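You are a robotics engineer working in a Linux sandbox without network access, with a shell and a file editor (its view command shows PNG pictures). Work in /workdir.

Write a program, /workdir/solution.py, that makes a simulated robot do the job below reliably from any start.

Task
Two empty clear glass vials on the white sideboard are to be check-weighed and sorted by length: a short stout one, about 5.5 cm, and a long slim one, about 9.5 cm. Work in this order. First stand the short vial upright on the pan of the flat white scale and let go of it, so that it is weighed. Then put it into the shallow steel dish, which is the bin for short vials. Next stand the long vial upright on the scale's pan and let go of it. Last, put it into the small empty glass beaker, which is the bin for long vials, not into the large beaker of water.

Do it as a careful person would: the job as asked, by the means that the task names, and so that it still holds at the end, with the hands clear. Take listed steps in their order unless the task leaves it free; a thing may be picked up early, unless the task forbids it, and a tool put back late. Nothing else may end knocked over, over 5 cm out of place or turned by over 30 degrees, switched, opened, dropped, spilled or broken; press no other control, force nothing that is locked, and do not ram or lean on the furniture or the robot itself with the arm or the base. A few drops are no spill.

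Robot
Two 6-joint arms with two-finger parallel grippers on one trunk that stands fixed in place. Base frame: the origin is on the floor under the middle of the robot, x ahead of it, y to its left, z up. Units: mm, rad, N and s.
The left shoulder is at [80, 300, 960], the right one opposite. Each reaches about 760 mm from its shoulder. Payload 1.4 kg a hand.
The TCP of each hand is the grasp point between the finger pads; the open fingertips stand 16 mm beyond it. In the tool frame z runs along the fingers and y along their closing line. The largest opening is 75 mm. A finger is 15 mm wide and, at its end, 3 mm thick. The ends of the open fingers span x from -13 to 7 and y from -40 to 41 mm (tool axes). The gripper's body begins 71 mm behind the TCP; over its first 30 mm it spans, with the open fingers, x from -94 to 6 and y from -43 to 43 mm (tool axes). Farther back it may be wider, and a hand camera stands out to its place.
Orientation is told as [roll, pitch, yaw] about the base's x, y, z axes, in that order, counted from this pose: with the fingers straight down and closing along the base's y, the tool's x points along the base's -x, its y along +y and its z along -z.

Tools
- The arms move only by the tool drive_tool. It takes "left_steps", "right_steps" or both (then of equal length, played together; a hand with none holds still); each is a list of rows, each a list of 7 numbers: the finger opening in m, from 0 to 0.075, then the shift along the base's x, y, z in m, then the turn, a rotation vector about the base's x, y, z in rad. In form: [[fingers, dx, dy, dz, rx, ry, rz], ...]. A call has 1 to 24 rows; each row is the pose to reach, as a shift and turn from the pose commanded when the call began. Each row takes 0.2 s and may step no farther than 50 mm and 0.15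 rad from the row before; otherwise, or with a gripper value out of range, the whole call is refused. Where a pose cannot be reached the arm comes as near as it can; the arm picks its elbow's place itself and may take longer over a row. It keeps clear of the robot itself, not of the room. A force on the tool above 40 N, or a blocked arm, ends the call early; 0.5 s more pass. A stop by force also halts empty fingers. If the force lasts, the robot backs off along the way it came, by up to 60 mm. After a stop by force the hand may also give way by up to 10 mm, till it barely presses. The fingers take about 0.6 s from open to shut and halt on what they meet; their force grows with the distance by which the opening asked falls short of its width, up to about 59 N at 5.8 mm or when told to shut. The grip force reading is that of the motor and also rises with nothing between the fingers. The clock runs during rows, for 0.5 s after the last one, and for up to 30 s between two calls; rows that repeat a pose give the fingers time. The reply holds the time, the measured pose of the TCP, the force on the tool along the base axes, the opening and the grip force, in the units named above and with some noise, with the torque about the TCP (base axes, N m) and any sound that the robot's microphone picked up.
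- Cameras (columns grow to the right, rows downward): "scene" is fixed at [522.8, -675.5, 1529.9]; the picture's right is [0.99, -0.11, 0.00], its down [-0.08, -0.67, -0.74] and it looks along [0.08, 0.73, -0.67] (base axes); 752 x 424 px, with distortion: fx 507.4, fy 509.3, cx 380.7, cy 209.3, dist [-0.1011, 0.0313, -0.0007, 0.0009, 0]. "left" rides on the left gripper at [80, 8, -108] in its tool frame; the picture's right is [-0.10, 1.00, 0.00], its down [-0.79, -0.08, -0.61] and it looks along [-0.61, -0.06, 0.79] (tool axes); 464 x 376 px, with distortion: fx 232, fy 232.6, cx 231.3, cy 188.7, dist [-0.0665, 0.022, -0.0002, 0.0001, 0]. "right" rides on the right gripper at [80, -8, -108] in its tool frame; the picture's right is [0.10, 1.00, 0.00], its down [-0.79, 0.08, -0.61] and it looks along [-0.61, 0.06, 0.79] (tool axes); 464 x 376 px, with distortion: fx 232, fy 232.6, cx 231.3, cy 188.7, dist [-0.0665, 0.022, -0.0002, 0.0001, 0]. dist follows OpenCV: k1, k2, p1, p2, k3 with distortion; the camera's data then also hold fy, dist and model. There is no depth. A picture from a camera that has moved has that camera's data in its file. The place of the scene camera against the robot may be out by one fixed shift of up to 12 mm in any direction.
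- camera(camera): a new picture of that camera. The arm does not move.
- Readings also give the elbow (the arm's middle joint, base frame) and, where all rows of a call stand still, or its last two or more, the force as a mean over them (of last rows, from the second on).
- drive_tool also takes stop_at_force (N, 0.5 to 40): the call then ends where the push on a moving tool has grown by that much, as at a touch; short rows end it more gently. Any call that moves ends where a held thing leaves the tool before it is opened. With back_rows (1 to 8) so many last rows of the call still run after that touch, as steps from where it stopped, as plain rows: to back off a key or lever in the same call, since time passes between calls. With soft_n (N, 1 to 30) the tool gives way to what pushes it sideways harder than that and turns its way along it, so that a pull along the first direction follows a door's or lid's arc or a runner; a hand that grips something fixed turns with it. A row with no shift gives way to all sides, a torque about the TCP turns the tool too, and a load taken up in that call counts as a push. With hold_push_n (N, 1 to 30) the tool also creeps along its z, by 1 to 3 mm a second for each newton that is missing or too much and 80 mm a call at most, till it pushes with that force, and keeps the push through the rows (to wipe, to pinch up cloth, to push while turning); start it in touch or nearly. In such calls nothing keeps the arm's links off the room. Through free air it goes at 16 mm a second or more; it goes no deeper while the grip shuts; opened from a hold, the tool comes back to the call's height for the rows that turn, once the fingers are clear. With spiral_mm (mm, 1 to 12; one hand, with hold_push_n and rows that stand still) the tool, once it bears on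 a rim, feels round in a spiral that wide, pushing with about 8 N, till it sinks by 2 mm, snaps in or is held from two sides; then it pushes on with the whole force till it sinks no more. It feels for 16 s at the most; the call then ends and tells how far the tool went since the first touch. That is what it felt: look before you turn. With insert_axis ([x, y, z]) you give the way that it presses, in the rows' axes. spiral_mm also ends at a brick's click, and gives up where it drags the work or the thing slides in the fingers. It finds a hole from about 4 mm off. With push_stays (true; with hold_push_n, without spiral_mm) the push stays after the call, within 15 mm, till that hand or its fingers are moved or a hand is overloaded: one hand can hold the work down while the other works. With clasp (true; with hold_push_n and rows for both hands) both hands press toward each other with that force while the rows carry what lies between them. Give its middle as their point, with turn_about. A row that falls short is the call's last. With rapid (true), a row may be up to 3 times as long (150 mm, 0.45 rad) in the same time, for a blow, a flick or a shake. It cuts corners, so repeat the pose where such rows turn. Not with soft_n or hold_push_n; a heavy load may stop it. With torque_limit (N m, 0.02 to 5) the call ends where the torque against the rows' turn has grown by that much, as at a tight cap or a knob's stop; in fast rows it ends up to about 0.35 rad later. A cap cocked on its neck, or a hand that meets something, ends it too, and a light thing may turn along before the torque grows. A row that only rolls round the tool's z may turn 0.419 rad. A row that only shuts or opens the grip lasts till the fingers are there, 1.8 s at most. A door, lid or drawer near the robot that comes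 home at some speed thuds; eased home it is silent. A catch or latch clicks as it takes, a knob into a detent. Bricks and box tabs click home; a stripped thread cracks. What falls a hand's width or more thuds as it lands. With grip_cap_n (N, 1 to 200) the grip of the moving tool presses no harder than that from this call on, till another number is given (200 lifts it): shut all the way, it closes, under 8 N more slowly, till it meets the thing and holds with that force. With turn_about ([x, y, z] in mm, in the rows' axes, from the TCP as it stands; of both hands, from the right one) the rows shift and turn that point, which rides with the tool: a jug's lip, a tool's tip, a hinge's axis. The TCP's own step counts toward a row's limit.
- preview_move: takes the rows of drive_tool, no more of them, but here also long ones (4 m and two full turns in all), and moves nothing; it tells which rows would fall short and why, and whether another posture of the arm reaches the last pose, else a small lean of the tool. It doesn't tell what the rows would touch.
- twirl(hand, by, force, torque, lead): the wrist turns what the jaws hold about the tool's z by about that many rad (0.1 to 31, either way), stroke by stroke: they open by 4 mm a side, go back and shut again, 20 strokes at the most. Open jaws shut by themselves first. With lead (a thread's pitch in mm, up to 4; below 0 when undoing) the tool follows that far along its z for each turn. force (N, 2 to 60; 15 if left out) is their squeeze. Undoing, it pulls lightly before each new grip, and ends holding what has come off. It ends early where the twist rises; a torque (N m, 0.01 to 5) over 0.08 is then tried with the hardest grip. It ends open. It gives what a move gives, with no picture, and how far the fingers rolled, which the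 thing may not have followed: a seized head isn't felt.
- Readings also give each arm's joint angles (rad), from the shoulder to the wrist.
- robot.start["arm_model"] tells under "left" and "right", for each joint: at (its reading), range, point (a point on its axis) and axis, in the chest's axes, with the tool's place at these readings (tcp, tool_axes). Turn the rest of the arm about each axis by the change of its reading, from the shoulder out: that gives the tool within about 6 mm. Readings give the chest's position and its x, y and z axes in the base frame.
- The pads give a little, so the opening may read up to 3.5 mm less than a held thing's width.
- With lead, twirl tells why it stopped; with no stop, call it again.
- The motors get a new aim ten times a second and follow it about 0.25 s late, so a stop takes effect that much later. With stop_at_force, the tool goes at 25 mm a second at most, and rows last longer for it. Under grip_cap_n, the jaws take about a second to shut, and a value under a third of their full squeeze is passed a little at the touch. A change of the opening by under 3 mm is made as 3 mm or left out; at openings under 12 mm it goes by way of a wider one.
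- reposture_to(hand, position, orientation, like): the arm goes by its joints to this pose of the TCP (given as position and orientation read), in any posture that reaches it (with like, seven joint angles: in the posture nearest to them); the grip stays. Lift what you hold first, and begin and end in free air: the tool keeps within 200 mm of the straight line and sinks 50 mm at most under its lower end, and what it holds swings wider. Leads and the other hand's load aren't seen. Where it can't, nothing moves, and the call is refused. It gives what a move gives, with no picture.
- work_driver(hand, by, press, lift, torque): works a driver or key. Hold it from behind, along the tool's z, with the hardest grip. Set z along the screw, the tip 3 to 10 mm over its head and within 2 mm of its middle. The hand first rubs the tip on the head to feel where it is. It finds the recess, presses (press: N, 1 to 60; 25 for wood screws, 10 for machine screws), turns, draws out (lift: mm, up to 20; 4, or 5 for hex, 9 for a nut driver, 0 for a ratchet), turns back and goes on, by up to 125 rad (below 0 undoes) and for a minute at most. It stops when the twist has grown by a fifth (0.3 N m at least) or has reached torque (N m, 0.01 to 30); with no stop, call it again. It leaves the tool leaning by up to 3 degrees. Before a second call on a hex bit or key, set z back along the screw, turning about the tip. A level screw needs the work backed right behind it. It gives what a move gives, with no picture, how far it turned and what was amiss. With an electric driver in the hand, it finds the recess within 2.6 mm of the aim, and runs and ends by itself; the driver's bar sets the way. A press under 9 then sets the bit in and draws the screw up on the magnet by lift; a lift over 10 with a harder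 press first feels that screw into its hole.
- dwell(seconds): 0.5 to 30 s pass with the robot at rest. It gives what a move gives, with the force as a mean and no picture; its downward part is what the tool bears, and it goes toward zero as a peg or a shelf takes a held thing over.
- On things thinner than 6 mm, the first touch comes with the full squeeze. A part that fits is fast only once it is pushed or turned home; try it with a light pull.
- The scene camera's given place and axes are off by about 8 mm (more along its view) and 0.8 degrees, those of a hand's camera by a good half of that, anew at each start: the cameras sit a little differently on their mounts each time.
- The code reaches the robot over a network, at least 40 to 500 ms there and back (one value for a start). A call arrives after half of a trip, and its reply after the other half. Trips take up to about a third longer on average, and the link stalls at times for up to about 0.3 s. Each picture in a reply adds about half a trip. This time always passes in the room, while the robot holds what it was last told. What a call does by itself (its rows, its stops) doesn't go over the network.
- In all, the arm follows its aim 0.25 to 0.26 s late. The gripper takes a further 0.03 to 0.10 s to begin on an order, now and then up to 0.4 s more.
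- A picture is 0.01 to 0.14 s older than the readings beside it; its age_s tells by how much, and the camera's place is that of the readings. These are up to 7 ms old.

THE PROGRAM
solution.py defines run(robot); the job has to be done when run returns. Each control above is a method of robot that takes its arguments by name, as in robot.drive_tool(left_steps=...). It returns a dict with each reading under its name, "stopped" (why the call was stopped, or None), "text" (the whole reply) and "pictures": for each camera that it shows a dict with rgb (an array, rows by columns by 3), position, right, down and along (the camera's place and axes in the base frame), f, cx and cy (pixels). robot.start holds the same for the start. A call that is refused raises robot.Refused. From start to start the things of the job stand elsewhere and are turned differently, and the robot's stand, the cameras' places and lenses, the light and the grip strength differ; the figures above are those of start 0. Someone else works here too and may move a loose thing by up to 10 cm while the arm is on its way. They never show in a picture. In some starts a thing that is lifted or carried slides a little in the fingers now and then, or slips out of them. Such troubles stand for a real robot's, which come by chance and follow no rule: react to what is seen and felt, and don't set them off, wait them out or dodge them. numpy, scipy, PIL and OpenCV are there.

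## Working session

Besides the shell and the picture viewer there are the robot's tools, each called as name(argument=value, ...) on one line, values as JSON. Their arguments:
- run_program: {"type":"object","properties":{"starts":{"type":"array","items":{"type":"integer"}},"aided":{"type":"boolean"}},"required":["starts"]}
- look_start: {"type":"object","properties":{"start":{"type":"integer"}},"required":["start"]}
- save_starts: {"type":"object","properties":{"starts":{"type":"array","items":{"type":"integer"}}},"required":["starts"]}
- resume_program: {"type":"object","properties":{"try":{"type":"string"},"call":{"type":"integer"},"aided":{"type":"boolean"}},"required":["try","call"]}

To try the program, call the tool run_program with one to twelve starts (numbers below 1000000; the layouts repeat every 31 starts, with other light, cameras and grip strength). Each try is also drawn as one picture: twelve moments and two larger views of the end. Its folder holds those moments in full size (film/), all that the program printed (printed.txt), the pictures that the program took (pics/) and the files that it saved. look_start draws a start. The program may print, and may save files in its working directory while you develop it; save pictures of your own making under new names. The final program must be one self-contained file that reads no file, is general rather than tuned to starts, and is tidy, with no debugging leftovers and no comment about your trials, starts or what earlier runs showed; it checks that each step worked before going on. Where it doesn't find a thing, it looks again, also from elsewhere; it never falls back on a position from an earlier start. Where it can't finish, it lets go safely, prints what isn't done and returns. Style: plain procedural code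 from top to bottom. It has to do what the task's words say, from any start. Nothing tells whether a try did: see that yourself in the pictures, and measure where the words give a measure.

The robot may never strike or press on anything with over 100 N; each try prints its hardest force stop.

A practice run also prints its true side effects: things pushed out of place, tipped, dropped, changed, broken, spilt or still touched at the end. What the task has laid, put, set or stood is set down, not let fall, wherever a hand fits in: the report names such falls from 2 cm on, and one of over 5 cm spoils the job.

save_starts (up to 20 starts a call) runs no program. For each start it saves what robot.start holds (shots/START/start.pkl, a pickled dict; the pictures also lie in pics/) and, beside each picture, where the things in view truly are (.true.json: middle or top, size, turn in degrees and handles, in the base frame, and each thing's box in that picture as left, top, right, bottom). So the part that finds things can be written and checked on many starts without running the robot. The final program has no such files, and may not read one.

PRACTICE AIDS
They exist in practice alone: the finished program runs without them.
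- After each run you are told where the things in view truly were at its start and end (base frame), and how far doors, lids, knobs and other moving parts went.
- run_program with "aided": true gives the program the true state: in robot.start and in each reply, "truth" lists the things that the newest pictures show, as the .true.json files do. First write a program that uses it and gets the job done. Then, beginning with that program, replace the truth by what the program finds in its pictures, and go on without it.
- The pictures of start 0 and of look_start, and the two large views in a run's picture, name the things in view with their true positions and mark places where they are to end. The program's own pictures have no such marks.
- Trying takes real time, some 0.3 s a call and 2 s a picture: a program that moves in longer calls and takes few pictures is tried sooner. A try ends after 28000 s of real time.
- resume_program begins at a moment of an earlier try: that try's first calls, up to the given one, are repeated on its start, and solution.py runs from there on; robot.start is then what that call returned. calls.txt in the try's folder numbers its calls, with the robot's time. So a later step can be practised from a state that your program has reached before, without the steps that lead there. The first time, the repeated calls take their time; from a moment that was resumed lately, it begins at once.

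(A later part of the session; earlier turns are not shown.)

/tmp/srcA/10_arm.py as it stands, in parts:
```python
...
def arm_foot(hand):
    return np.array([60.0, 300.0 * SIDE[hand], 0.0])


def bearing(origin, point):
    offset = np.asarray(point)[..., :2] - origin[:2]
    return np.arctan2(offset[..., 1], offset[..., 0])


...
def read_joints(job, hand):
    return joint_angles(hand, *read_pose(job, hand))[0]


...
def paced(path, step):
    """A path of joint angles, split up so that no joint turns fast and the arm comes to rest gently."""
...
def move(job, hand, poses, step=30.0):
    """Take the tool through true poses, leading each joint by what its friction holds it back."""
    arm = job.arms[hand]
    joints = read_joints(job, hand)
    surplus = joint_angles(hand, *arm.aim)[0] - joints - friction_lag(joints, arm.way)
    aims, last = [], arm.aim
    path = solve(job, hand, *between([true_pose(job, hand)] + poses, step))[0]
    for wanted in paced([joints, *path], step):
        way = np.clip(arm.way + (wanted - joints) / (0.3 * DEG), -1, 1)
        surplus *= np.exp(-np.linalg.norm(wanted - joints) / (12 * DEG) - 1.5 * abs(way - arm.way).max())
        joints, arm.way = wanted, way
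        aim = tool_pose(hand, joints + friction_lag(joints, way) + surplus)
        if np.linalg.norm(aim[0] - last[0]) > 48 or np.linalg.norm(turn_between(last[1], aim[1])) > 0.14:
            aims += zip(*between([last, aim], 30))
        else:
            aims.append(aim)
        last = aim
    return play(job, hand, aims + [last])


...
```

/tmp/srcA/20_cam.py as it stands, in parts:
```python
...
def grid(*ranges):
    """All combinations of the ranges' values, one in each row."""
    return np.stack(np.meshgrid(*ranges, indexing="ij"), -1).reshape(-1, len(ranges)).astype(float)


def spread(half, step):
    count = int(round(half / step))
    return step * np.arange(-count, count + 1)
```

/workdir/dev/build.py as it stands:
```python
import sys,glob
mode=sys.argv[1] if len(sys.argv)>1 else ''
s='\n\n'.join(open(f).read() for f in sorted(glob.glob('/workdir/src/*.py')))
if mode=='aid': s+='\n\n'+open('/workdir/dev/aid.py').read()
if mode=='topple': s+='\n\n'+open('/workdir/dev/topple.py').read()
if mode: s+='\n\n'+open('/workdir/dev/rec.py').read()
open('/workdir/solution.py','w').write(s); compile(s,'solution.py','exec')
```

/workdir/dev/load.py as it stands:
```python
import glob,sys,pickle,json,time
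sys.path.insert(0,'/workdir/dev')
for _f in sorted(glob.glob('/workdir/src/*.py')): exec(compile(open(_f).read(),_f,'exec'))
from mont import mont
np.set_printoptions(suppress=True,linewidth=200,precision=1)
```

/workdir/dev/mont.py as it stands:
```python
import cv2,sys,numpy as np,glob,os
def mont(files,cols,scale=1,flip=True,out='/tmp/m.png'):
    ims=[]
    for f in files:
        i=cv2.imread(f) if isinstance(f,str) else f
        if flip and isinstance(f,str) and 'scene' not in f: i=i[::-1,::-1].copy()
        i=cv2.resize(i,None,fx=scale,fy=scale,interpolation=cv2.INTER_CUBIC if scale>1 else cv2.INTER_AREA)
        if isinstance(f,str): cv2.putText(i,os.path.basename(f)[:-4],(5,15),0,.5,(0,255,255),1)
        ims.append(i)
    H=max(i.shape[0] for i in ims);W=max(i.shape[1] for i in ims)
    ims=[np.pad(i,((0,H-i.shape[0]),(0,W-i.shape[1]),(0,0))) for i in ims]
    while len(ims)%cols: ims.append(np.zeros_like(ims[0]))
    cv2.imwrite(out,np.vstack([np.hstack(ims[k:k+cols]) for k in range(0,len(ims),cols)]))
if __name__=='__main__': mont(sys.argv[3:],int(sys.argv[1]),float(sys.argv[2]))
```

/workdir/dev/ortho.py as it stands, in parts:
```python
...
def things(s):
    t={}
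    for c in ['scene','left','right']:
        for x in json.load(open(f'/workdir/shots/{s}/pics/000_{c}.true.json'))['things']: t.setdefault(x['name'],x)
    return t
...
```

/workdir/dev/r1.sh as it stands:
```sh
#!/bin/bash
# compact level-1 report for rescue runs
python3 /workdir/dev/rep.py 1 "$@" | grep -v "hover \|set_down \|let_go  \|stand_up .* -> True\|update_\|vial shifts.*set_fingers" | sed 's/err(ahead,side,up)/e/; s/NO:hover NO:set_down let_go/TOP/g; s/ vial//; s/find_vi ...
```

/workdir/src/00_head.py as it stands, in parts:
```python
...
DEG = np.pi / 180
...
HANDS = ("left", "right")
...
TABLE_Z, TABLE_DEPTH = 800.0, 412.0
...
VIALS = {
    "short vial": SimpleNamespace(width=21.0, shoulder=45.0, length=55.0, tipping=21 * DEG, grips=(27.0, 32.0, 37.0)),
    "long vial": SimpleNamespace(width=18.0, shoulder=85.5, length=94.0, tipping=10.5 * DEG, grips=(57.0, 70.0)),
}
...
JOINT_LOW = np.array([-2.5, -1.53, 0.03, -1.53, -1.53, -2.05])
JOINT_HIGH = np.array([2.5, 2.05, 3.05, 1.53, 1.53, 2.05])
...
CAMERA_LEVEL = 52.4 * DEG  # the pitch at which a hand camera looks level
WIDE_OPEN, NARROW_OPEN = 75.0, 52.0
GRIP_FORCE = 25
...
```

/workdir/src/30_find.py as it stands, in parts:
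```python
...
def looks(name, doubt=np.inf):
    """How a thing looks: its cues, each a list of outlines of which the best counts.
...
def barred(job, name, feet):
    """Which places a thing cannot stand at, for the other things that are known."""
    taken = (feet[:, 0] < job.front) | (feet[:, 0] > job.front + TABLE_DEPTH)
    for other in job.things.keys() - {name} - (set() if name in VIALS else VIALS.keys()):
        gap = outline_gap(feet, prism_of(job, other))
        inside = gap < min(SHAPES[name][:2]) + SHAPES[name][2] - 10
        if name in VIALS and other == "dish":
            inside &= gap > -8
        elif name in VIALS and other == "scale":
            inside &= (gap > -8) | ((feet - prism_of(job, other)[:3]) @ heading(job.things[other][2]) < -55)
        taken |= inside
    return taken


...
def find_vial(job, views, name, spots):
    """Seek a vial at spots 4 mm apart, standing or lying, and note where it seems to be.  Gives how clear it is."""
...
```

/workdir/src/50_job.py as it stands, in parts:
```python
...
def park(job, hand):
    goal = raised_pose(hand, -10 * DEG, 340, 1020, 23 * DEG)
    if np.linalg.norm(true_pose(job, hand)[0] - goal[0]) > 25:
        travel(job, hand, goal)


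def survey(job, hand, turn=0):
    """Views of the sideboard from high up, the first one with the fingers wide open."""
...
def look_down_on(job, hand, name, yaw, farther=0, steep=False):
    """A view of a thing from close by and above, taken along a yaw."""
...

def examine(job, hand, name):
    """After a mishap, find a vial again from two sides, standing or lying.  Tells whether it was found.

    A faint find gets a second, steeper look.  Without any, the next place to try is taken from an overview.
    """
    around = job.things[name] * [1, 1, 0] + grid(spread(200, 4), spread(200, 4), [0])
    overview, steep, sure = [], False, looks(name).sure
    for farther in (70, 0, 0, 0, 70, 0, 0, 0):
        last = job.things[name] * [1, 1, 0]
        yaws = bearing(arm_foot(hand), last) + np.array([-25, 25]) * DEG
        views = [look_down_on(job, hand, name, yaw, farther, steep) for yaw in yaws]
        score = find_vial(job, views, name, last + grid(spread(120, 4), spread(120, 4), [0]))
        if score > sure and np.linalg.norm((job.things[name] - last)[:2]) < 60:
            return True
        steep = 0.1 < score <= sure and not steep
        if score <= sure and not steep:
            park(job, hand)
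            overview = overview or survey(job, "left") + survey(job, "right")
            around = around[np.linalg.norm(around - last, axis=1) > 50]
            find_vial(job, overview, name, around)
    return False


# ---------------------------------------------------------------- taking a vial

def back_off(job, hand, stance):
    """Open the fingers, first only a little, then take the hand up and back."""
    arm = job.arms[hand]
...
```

run_program(starts=[56,57,64,65], aided=true)

```text
start 56: the program ran to its end; ended at 643 s after 340 calls; force stops 0; side effects: none; picture: runs/020_start56/film.png
truly, at the start (base frame, mm): short glass vial middle [482.0, 126.0, 827.0], turned 53.0 degrees; kitchen scale pan top [648.0, -70.0, 818.0], turned -90.0 degrees; return dish top [624.0, 119.0, 804.0], turned 62.0 degrees; slim glass vial middle [503.0, -209.0, 847.0], turned -139.0 degrees; small beaker middle [636.0, -295.0, 836.0], turned -131.0 degrees; kitchen scale tare button middle [544.0, -125.0, 819.0], slid to -0.0 (shut 0.0, open 2.0); cleaner lid middle [646.0, 400.0, 918.0], turned to -0.0 degrees (shut 0.0, open 105.0); ultrasonic cleaner middle [650.0, 400.0, 857.0], turned -90.0 degrees; citrus stock bottle middle [680.0, -390.0, 862.0], turned -90.0 degrees; stock bottle cap middle [680.0, -390.0, 918.0], turned -90.0 degrees; steel dish middle [624.0, 119.0, 811.0], turned 62.0 degrees; kitchen scale middle [630.0, -70.0, 809.0], turned -90.0 degrees; amber stock bottle middle [680.0, -490.0, 862.0], turned -90.0 degrees; stock bottle cap middle [680.0, -490.0, 918.0], turned -90.0 degrees; large beaker middle [600.0, 590.0, 862.0], turned -90.0 degrees; ultrasonic cleaner cord middle [830.0, 267.0, 824.0]
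truly, at the end (base frame, mm): short glass vial middle [626.0, 117.0, 831.0], turned -109.0 degrees; kitchen scale pan top [648.0, -69.0, 818.0], turned -90.0 degrees; return dish top [624.0, 119.0, 804.0], turned 62.0 degrees; slim glass vial middle [633.0, -297.0, 850.0], turned 85.0 degrees; small beaker middle [636.0, -295.0, 836.0], turned -131.0 degrees; cleaner lid middle [646.0, 400.0, 918.0], turned to -0.0 degrees (shut 0.0, open 105.0); stock bottle cap middle [680.0, -390.0, 918.0], turned -90.0 degrees; ultrasonic cleaner middle [650.0, 400.0, 857.0], turned -90.0 degrees; stock bottle cap middle [680.0, -490.0, 918.0], turned -90.0 degrees; citrus stock bottle middle [680.0, -390.0, 862.0], turned -90.0 degrees; kitchen scale tare button middle [544.0, -123.0, 819.0], slid to -0.0 (shut 0.0, open 2.0); amber stock bottle middle [680.0, -490.0, 862.0], turned -90.0 degrees; steel dish middle [624.0, 119.0, 811.0], turned 62.0 degrees; kitchen scale middle [630.0, -68.0, 809.0], turned -90.0 degrees
truly, parts that move: kitchen scale tare button slides from 0 (shut) to 2 (open) mm: -0 at the start, -0 to -0 on the way, -0 at the end; cleaner lid turns from 0 (shut) to 105 (open) degrees: -0 at the start, -0 to -0 on the way, -0 at the end; top sideboard drawer slides from 0 (shut) to 308 (open) mm: 0 at the start, 0 to 0 on the way, 0 at the end; cleaner start button slides from 0 (shut) to 2 (open) mm: -0 at the start, -0 to -0 on the way, -0 at the end; right sideboard door turns from 0 (shut) to 108 (open) degrees: 0 at the start, 0 to 0 on the way, 0 at the end
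Done: both vials are weighed and sorted.

start 57: the program ran to its end; ended at 367 s after 185 calls; force stops 0; side effects: none; picture: runs/020_start57/film.png
truly, at the start (base frame, mm): short glass vial middle [535.0, 40.0, 827.0], turned 59.0 degrees; kitchen scale pan top [698.0, -70.0, 818.0], turned -90.0 degrees; return dish top [706.0, 138.0, 804.0], turned 99.0 degrees; slim glass vial middle [546.0, -61.0, 847.0], turned 86.0 degrees; small beaker middle [626.0, -288.0, 836.0], turned 110.0 degrees; kitchen scale tare button middle [594.0, -125.0, 819.0], slid to -0.0 (shut 0.0, open 2.0); cleaner lid middle [696.0, 400.0, 918.0], turned to -0.0 degrees (shut 0.0, open 105.0); ultrasonic cleaner middle [700.0, 400.0, 857.0], turned -90.0 degrees; stock bottle cap middle [730.0, -390.0, 918.0], turned -90.0 degrees; citrus stock bottle middle [730.0, -390.0, 862.0], turned -90.0 degrees; steel dish middle [706.0, 138.0, 811.0], turned 99.0 degrees; kitchen scale middle [680.0, -70.0, 809.0], turned -90.0 degrees; stock bottle cap middle [730.0, -490.0, 918.0], turned -90.0 degrees; amber stock bottle middle [730.0, -490.0, 862.0], turned -90.0 degrees; large beaker middle [650.0, 590.0, 862.0], turned -90.0 degrees
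truly, at the end (base frame, mm): short glass vial middle [706.0, 41.0, 811.0], turned -168.0 degrees; kitchen scale pan top [698.0, -70.0, 818.0], turned -90.0 degrees; return dish top [706.0, 139.0, 804.0], turned 98.0 degrees; slim glass vial middle [546.0, -61.0, 847.0], turned 86.0 degrees; small beaker middle [626.0, -288.0, 836.0], turned 110.0 degrees; cleaner lid middle [696.0, 400.0, 918.0], turned to -0.0 degrees (shut 0.0, open 105.0); ultrasonic cleaner middle [700.0, 400.0, 857.0], turned -90.0 degrees; stock bottle cap middle [730.0, -390.0, 918.0], turned -90.0 degrees; kitchen scale tare button middle [594.0, -125.0, 819.0], slid to -0.0 (shut 0.0, open 2.0); stock bottle cap middle [730.0, -490.0, 918.0], turned -90.0 degrees; citrus stock bottle middle [730.0, -390.0, 862.0], turned -90.0 degrees; amber stock bottle middle [730.0, -490.0, 862.0], turned -90.0 degrees; steel dish middle [706.0, 139.0, 811.0], turned 98.0 degrees
truly, parts that move: kitchen scale tare button slides from 0 (shut) to 2 (open) mm: -0 at the start, -0 to -0 on the way, -0 at the end; cleaner lid turns from 0 (shut) to 105 (open) degrees: -0 at the start, -0 to -0 on the way, -0 at the end; cleaner start button slides from 0 (shut) to 2 (open) mm: -0 at the start, -0 to -0 on the way, -0 at the end; top sideboard drawer slides from 0 (shut) to 308 (open) mm: 0 at the start, 0 to 0 on the way, 0 at the end
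Not done: short vial to the dish
Not done: long vial to the scale
Not done: long vial to the beaker

start 64: the program ran to its end; ended at 143 s after 65 calls; force stops 0; side effects: none; picture: runs/020_start64/film.png
truly, at the start (base frame, mm): short glass vial middle [650.0, 92.0, 827.0], turned -12.0 degrees; kitchen scale pan top [648.0, -20.0, 818.0], turned -90.0 degrees; return dish top [616.0, 253.0, 804.0], turned 83.0 degrees; slim glass vial middle [513.0, -245.0, 847.0], turned -162.0 degrees; small beaker middle [613.0, -157.0, 836.0], turned 65.0 degrees; steel dish middle [616.0, 253.0, 811.0], turned 83.0 degrees; kitchen scale tare button middle [544.0, -75.0, 819.0], slid to -0.0 (shut 0.0, open 2.0); citrus stock bottle middle [680.0, -340.0, 862.0], turned -90.0 degrees; stock bottle cap middle [680.0, -340.0, 918.0], turned -90.0 degrees; cleaner lid middle [646.0, 450.0, 918.0], turned to -0.0 degrees (shut 0.0, open 105.0); ultrasonic cleaner middle [650.0, 450.0, 857.0], turned -90.0 degrees; amber stock bottle middle [680.0, -440.0, 862.0], turned -90.0 degrees; stock bottle cap middle [680.0, -440.0, 918.0], turned -90.0 degrees; kitchen scale middle [630.0, -20.0, 809.0], turned -90.0 degrees; large beaker middle [600.0, 640.0, 862.0], turned -90.0 degrees; top sideboard drawer middle [612.0, 50.0, 630.0], slid to 0.0 (shut 0.0, open 308.0)
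truly, at the end (base frame, mm): short glass vial middle [638.0, 82.0, 822.0], turned 13.0 degrees; kitchen scale pan top [648.0, -20.0, 818.0], turned -90.0 degrees; return dish top [616.0, 253.0, 804.0], turned 83.0 degrees; slim glass vial middle [513.0, -245.0, 847.0], turned -162.0 degrees; small beaker middle [613.0, -157.0, 836.0], turned 65.0 degrees; cleaner lid middle [646.0, 450.0, 918.0], turned to -0.0 degrees (shut 0.0, open 105.0); stock bottle cap middle [680.0, -340.0, 918.0], turned -90.0 degrees; stock bottle cap middle [680.0, -440.0, 918.0], turned -90.0 degrees; ultrasonic cleaner middle [650.0, 450.0, 857.0], turned -90.0 degrees; steel dish middle [616.0, 253.0, 811.0], turned 83.0 degrees; citrus stock bottle middle [680.0, -340.0, 862.0], turned -90.0 degrees; amber stock bottle middle [680.0, -440.0, 862.0], turned -90.0 degrees; kitchen scale tare button middle [544.0, -75.0, 819.0], slid to -0.0 (shut 0.0, open 2.0)
truly, parts that move: kitchen scale tare button slides from 0 (shut) to 2 (open) mm: -0 at the start, -0 to -0 on the way, -0 at the end; cleaner lid turns from 0 (shut) to 105 (open) degrees: -0 at the start, -0 to -0 on the way, -0 at the end; top sideboard drawer slides from 0 (shut) to 308 (open) mm: 0 at the start, 0 to 0 on the way, 0 at the end; cleaner start button slides from 0 (shut) to 2 (open) mm: -0 at the start, -0 to -0 on the way, -0 at the end
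Not done: short vial to the scale
Not done: short vial to the dish
Not done: long vial to the scale
Not done: long vial to the beaker

start 65: the program ran to its end; ended at 1033 s after 564 calls; force stops 0; side effects: none; picture: runs/020_start65/film.png
truly, at the start (base frame, mm): short glass vial middle [498.0, 10.0, 827.0], turned -30.0 degrees; kitchen scale pan top [648.0, -120.0, 818.0], turned -90.0 degrees; return dish top [546.0, 155.0, 804.0], turned -87.0 degrees; slim glass vial middle [494.0, -220.0, 847.0], turned 17.0 degrees; small beaker middle [637.0, -343.0, 836.0], turned -142.0 degrees; cleaner start button middle [577.0, 350.0, 839.0], slid to -0.0 (shut 0.0, open 2.0); kitchen scale tare button middle [544.0, -175.0, 819.0], slid to -0.0 (shut 0.0, open 2.0); steel dish middle [546.0, 155.0, 811.0], turned -87.0 degrees; cleaner lid middle [646.0, 350.0, 918.0], turned to -0.0 degrees (shut 0.0, open 105.0); ultrasonic cleaner middle [650.0, 350.0, 857.0], turned -90.0 degrees; kitchen scale middle [630.0, -120.0, 809.0], turned -90.0 degrees; citrus stock bottle middle [680.0, -440.0, 862.0], turned -90.0 degrees; stock bottle cap middle [680.0, -440.0, 918.0], turned -90.0 degrees; large beaker middle [600.0, 540.0, 862.0], turned -90.0 degrees; amber stock bottle middle [680.0, -540.0, 862.0], turned -90.0 degrees; stock bottle cap middle [680.0, -540.0, 918.0], turned -90.0 degrees
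truly, at the end (base frame, mm): short glass vial middle [544.0, 156.0, 831.0], turned 44.0 degrees; kitchen scale pan top [648.0, -120.0, 818.0], turned -90.0 degrees; return dish top [546.0, 155.0, 804.0], turned -87.0 degrees; slim glass vial middle [634.0, -293.0, 847.0], turned 1.0 degrees; small beaker middle [637.0, -343.0, 836.0], turned -142.0 degrees; cleaner lid middle [646.0, 350.0, 918.0], turned to -0.0 degrees (shut 0.0, open 105.0); ultrasonic cleaner middle [650.0, 350.0, 857.0], turned -90.0 degrees; kitchen scale tare button middle [544.0, -175.0, 819.0], slid to -0.0 (shut 0.0, open 2.0); stock bottle cap middle [680.0, -440.0, 918.0], turned -90.0 degrees; large beaker middle [600.0, 540.0, 862.0], turned -90.0 degrees; steel dish middle [546.0, 155.0, 811.0], turned -87.0 degrees; citrus stock bottle middle [680.0, -440.0, 862.0], turned -90.0 degrees; stock bottle cap middle [680.0, -540.0, 918.0], turned -90.0 degrees; amber stock bottle middle [680.0, -540.0, 862.0], turned -90.0 degrees; kitchen scale middle [630.0, -120.0, 809.0], turned -90.0 degrees
truly, parts that move: cleaner start button slides from 0 (shut) to 2 (open) mm: -0 at the start, -0 to -0 on the way, -0 at the end; kitchen scale tare button slides from 0 (shut) to 2 (open) mm: -0 at the start, -0 to -0 on the way, -0 at the end; cleaner lid turns from 0 (shut) to 105 (open) degrees: -0 at the start, -0 to -0 on the way, -0 at the end; top sideboard drawer slides from 0 (shut) to 308 (open) mm: 0 at the start, 0 to 0 on the way, 0 at the end; right sideboard door turns from 0 (shut) to 108 (open) degrees: 0 at the start, 0 to 0 on the way, 0 at the end
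Not done: long vial to the beaker
```

```bash
cd /workdir; dev/r1.sh runs/020_start57 | tail -14; dev/r1.sh runs/020_start64 | tail -14;  dev/r1.sh runs/020_start65 | tail -60
```

```text
   55 plan_laying [551. 177. 814.] 
   70 fv short -> 0.29  err [3.9 3.3] tilt 90 L [555. 184.] 110°
   96 release short foot 818->818 tilt 2->0
   104 fv short -> 0.33  err [5.1 1.6] tilt 0 upright
   109 ! take/close_on/set_fingers stopped in row 1 (right hand): the held thing left the tool; 
   111 take  -> None  
   117 fv short -> 0.33  err [3.8 6.1] tilt 0 upright
   136 release short foot 818->818 tilt 0->0
   156 travel left -> False  
   165 fv short -> 0.09  err [-15.   -1.5] tilt 90 upright
   180 fv short -> 0.27 8s err [208.5 159.5] tilt 90 upright
   184 fv short -> 0.35  err [217.5 163.5] tilt 90 L [923. 205.] 150°
   184 stand_up short -> False  
   184 transfer short dish -> False 15s 
   33 travel left -> False  
   41 fv short -> 0.02  err [-13.    8.7] tilt 65 L [625.  91.] 35°
   56 fv short -> 0.12 9s err [10.  13.7] tilt 65 L [648.  96.] 175°
   60 fv short -> 0.14  err [11.   4.7] tilt 65 L [649.  87.] 130°
   64 fv short -> 0.32  err [ 5.5 -4.8] tilt 65 L [644.  77.] 115°
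   64 stand_up short -> False  
   64 transfer short scale -> False 22s 
   366 travel right -> False  
   368 ! examine/look_down_on/travel/move  right hand out of reach, approached as far as the arm can
   369 ! examine/look_down_on/travel/move  right hand out of reach, approached as far as the arm can
   370 ! examine/look_down_on/travel/move  right hand out of reach, approached as far as the arm can
   370 travel right -> False  
   371 fv long -> 0.28  err [45.8 83.1] tilt 90 L [ 547. -278.] 175°
   372 ! examine/look_down_on/travel/move  right hand out of reach, approached as far as the arm can
   373 ! examine/look_down_on/travel/move  right hand out of reach, approached as far as the arm can
   374 ! examine/look_down_on/travel/move  right hand out of reach, approached as far as the arm can
   374 travel right -> False  
   376 ! examine/look_down_on/travel/move  right hand out of reach, approached as far as the arm can
   377 ! examine/look_down_on/travel/move  right hand out of reach, approached as far as the arm can
   378 ! examine/look_down_on/travel/move  right hand out of reach, approached as far as the arm can
   378 travel right -> False  
   379 fv long -> 0.3  err [14.8 87.1] tilt 90 L [ 516. -274.] 175°
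   380 ! travel/move  right hand out of reach, approached as far as the arm can: row 1 (row 1: joint
   381 ! travel/move  right hand out of reach, approached as far as the arm can: row 1 (row 1: joint
   382 ! travel/move  right hand out of reach, approached as far as the arm can: row 1 (row 1: joint
   382 travel right -> False  
   383 ! spot/look_down_on/travel/move  right hand out of reach, approached as far as the arm can: r
   384 ! spot/look_down_on/travel/move  right hand out of reach, approached as far as the arm can: r
   385 ! spot/look_down_on/travel/move  right hand out of reach, approached as far as the arm can: r
   385 travel right -> False  
   386 relocate scale -> False  err [9.2 6.3] score 0.38
   387 ! spot/look_down_on/travel/move  right hand out of reach, approached as far as the arm can: r
   388 ! spot/look_down_on/travel/move  right hand out of reach, approached as far as the arm can: r
   389 ! spot/look_down_on/travel/move  right hand out of reach, approached as far as the arm can: r
   389 travel right -> False  
   390 relocate scale -> False  err [9.2 6.3] score 0.38
   391 ! spot/park/travel/move  right hand out of reach, approached as far as the arm can: row 1 (ro
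   392 ! spot/park/travel/move  right hand out of reach, approached as far as the arm can: row 1 (ro
   393 ! spot/park/travel/move  right hand out of reach, approached as far as the arm can: row 1 (ro
   393 travel right -> False  
   401 ! spot/survey/travel/move  right hand out of reach, approached as far as the arm can: row 1 (
   402 ! spot/survey/travel/move  right hand out of reach, approached as far as the arm can: row 1 (
   403 ! spot/survey/travel/move  right hand out of reach, approached as far as the arm can: row 1 (
   403 travel right -> False  
   405 ! spot/survey/travel/move  right hand out of reach, approached as far as the arm can: row 1 (
   406 ! spot/survey/travel/move  right hand out of reach, approached as far as the arm can: row 1 (
   407 ! spot/survey/travel/move  right hand out of reach, approached as far as the arm can: row 1 (
   407 travel right -> False  
   410 travel right -> False  
   412 ! spot/survey/park/travel/move  right hand out of reach, approached as far as the arm can: ro
   419 fv long -> 0.36  err [ 0.3 -4.9] tilt 90 L [ 501. -366.] 90°
   423 fv long -> 0.29  err [ 0.3 -2.4] tilt 90 L [ 501. -363.] 90°
   448 release long foot 818->818 tilt 2->0
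   457 fv long -> 0.39  err [6.1 1.4] tilt 0 upright
   477 release long foot 818->818 tilt 2->0
   495 ! set_down/hover/travel/move  heard: thud
   497 travel right -> False  
   507 fv long -> 0.41  err [7.8 0.1] tilt 0 upright
   514 fv long -> 0.4  err [8.3 0.1] tilt 0 upright
   521 fv long -> 0.4  err [5.8 0.1] tilt 0 upright
   528 fv long -> 0.44  err [7.3 0.1] tilt 0 upright
   535 fv long -> 0.43  err [7.3 0.1] tilt 0 upright
   542 fv long -> 0.43  err [7.8 0.1] tilt 0 upright
   549 fv long -> 0.4  err [5.3 0.1] tilt 0 upright
   556 fv long -> 0.4  err [6.8 0.1] tilt 0 upright
   563 fv long -> 0.42  err [6.8 0.1] tilt 0 upright
   563 transfer long beaker -> False 29s 
```

```bash
cd /workdir && cat > /tmp/c.py <<'E'
exec(open('/workdir/dev/load.py').read())
P=pickle.load(open('runs/020_start65/log.pkl','rb')); L=[e for e in P['log'] if e['name']!='note']
seen=0
for k,e in enumerate(L,1):
    o=e['out']
    if e['name']=='drive_tool' and 'right_steps' in e['kw'] and 'out of reach' in o['text']:
        if not seen: first=k
        seen+=1
print(first,seen)
for k in list(range(first-4,first+3))+[411,412,413]:
    e=L[k-1]; o=e['out']
    if e['name']!='drive_tool': print(k,e['name']); continue
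    print(k,'/'.join(s.split(':')[0] for s in e['stack'][1:-1]),list(e['kw']),len(list(e['kw'].values())[0]),np.array(o['right_position']),np.round(o['right_joint angles'],2).tolist(),np.round(read_joints(SimpleNamespace(reading=o),'right'),2).tolist(),o['text'].split('\n')[0][:330] if 'out of' in o['text'] else '')
E
python3 /tmp/c.py
```

```text
319 61
315 stand_up/let_go/feel_down/nudge ['right_steps'] 3 [ 502.2 -365.2  820.7] [-0.27, 0.83, 0.0, 1.31, 1.1, 1.0, -1.88] [-0.27, 0.83, 1.31, 1.1, 0.57, -1.88] 
316 stand_up/let_go/feel_down/nudge ['right_steps'] 3 [ 502.3 -365.2  820.4] [-0.27, 0.83, 0.0, 1.31, 1.1, 1.0, -1.88] [-0.27, 0.83, 1.31, 1.1, 0.57, -1.88] 
317 stand_up/let_go/back_off/set_fingers ['right_steps'] 2 [ 503.9 -364.9  819.8] [-0.27, 0.83, 0.0, 1.31, 1.09, 1.0, -1.87] [-0.27, 0.83, 1.31, 1.09, 0.57, -1.87] 
318 stand_up/let_go/back_off/move ['right_steps'] 11 [ 503.2 -419.5  862.8] [-0.38, 0.88, 0.0, 1.04, 1.37, 1.02, -2.01] [-0.38, 0.88, 1.04, 1.38, 0.55, -2.01] 
319 spot/look_down_on/travel/move ['right_steps'] 24 [ 379.3 -387.4  860.5] [-0.42, 0.39, 0.0, 1.86, 1.07, 1.03, -2.06] [-0.43, 0.39, 1.86, 1.07, 0.54, -2.06] time_s: 649.0
320 spot/look_down_on/travel/move ['right_steps'] 24 [ 362.6 -381.3  865. ] [-0.43, 0.29, 0.0, 1.97, 1.02, 1.03, -2.05] [-0.43, 0.3, 1.97, 1.02, 0.54, -2.06] time_s: 650.2
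321 spot/look_down_on/travel/move ['right_steps'] 24 [ 342.9 -374.9  867.3] [-0.43, 0.2, 0.0, 2.07, 1.0, 1.04, -2.05] [-0.43, 0.21, 2.07, 1.0, 0.53, -2.06] time_s: 651.3
411 camera
412 spot/survey/park/travel/move ['right_steps'] 15 [ 241.5 -171.7  948.7] [-0.03, -0.51, 0.0, 2.6, 0.56, 0.68, 0.14] [-0.03, -0.51, 2.6, 0.56, 0.89, 0.14] time_s: 762.8
413 spot/survey/park/travel/move ['right_steps'] 13 [ 390.4 -360.9 1028.5] [-0.2, -0.01, 0.0, 1.67, 1.01, 1.53, -0.02] [-0.2, -0.01, 1.67, 1.01, 0.04, -0.01] 
```

```bash
cd /workdir && python3 - <<'E'
def sub(f,a,b):
    s=open(f).read(); assert s.count(a)==1,(f,a,s.count(a)); open(f,'w').write(s.replace(a,b))
P='src/40_plan.py'; J='src/50_job.py'; F='src/30_find.py'; A='src/10_arm.py'; H='src/00_head.py'
sub(A,'''    for wanted in paced([joints, *path], step):
''','''    for wanted in paced([joints, *np.clip(path, JOINT_LOW + 0.01, JOINT_HIGH - 0.01)], step):
''')
s=open(J).read(); a=s.index('def examine'); b=s.index('# ---------------------------------------------------------------- taking')
s=s[:a]+'''def examine(job, hand, name):
    """After a mishap, find a vial again from two sides, standing or lying.  Tells whether it was found.

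    Where it does not show, the hand looks more steeply, and then takes the next place to try from an overview.
    """
    around = job.things[name] * [1, 1, 0] + grid(spread(200, 4), spread(200, 4), [0])
    overview, steep = [], False
    for farther in (70, 30, 0, 0, 70, 30, 0, 0):
        last = job.things[name] * [1, 1, 0]
        yaws = bearing(arm_foot(hand), last) + np.array([-25, 25]) * DEG
        views = [look_down_on(job, hand, name, yaw, farther, steep) for yaw in yaws]
        score = find_vial(job, views, name, last + grid(spread(120, 4), spread(120, 4), [0]))
        if score > looks(name).sure:
            if np.linalg.norm((job.things[name] - last)[:2]) < 60:
                return True
            steep = False
        elif not steep:
            steep, job.things[name] = True, job.things[name] if score > 0.1 else last
        else:
            park(job, hand)
            overview = overview or survey(job, "left") + survey(job, "right")
            steep, around = False, around[np.linalg.norm(around - last, axis=1) > 50]
            find_vial(job, overview, name, around)
    return False


'''+s[b:]
open(J,'w').write(s)
sub(F,'''    """Which places a thing cannot stand at, for the other things that are known."""
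    taken = (feet[:, 0] < job.front) | (feet[:, 0] > job.front + TABLE_DEPTH)
''','''    """Which places a thing cannot stand at, for the other things that are known.  Vials are sought only in reach."""
    taken = (feet[:, 0] < job.front) | (feet[:, 0] > job.front + TABLE_DEPTH)
    if name in VIALS:
        taken |= np.min([np.linalg.norm((feet - arm_foot(hand))[:, :2], axis=1) for hand in HANDS], 0) > FARTHEST_GRIP
''')
sub(H,'''WIDE_OPEN, NARROW_OPEN''','''FARTHEST_GRIP = 800.0
WIDE_OPEN, NARROW_OPEN''')
E
cat > /tmp/j.py <<'E'
exec(open('/workdir/dev/load.py').read())
st=pickle.load(open('/workdir/shots/0/start.pkl','rb'))
print([np.round(j['range'],3).tolist() for j in st['arm_model']['right']['joints']] if 'joints' in st['arm_model']['right'] else st['arm_model']['right'])
E
python3 /tmp/j.py | cut -c1-600
```

```text
{'at': [-0.00541, 0.46565, 0.0, 1.62979, 1.04423, 1.57621, -0.00367], 'range': [[-2.58309, 3.01942], [-1.53589, 2.05949], [0.0, 0.0], [0.03491, 3.05433], [-1.53589, 1.53589], [0.03491, 3.10669], [-2.05949, 2.05949]], 'point': [[60.0, -300.0, -40.9], [80.0, -300.1, 0.0], [80.0, -300.1, 0.0], [198.5, -300.7, 235.9], [440.6, -302.0, 165.1], [480.3, -302.2, 91.1], [440.8, -302.2, 55.8]], 'axis': [[0.0, 0.0, 1.0], [0.0053, 1.0, 0.0], [0.0, 0.0, 0.0], [0.0053, 1.0, 0.0], [0.0053, 1.0, 0.0], [-1.0, 0.0053, -0.0019], [0.0018, -0.0054, -1.0]], 'slides': [False, False, False, False, False, False, False]
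```

```bash
cd /workdir; python3 dev/build.py dbg
```

```text
(no output)
```

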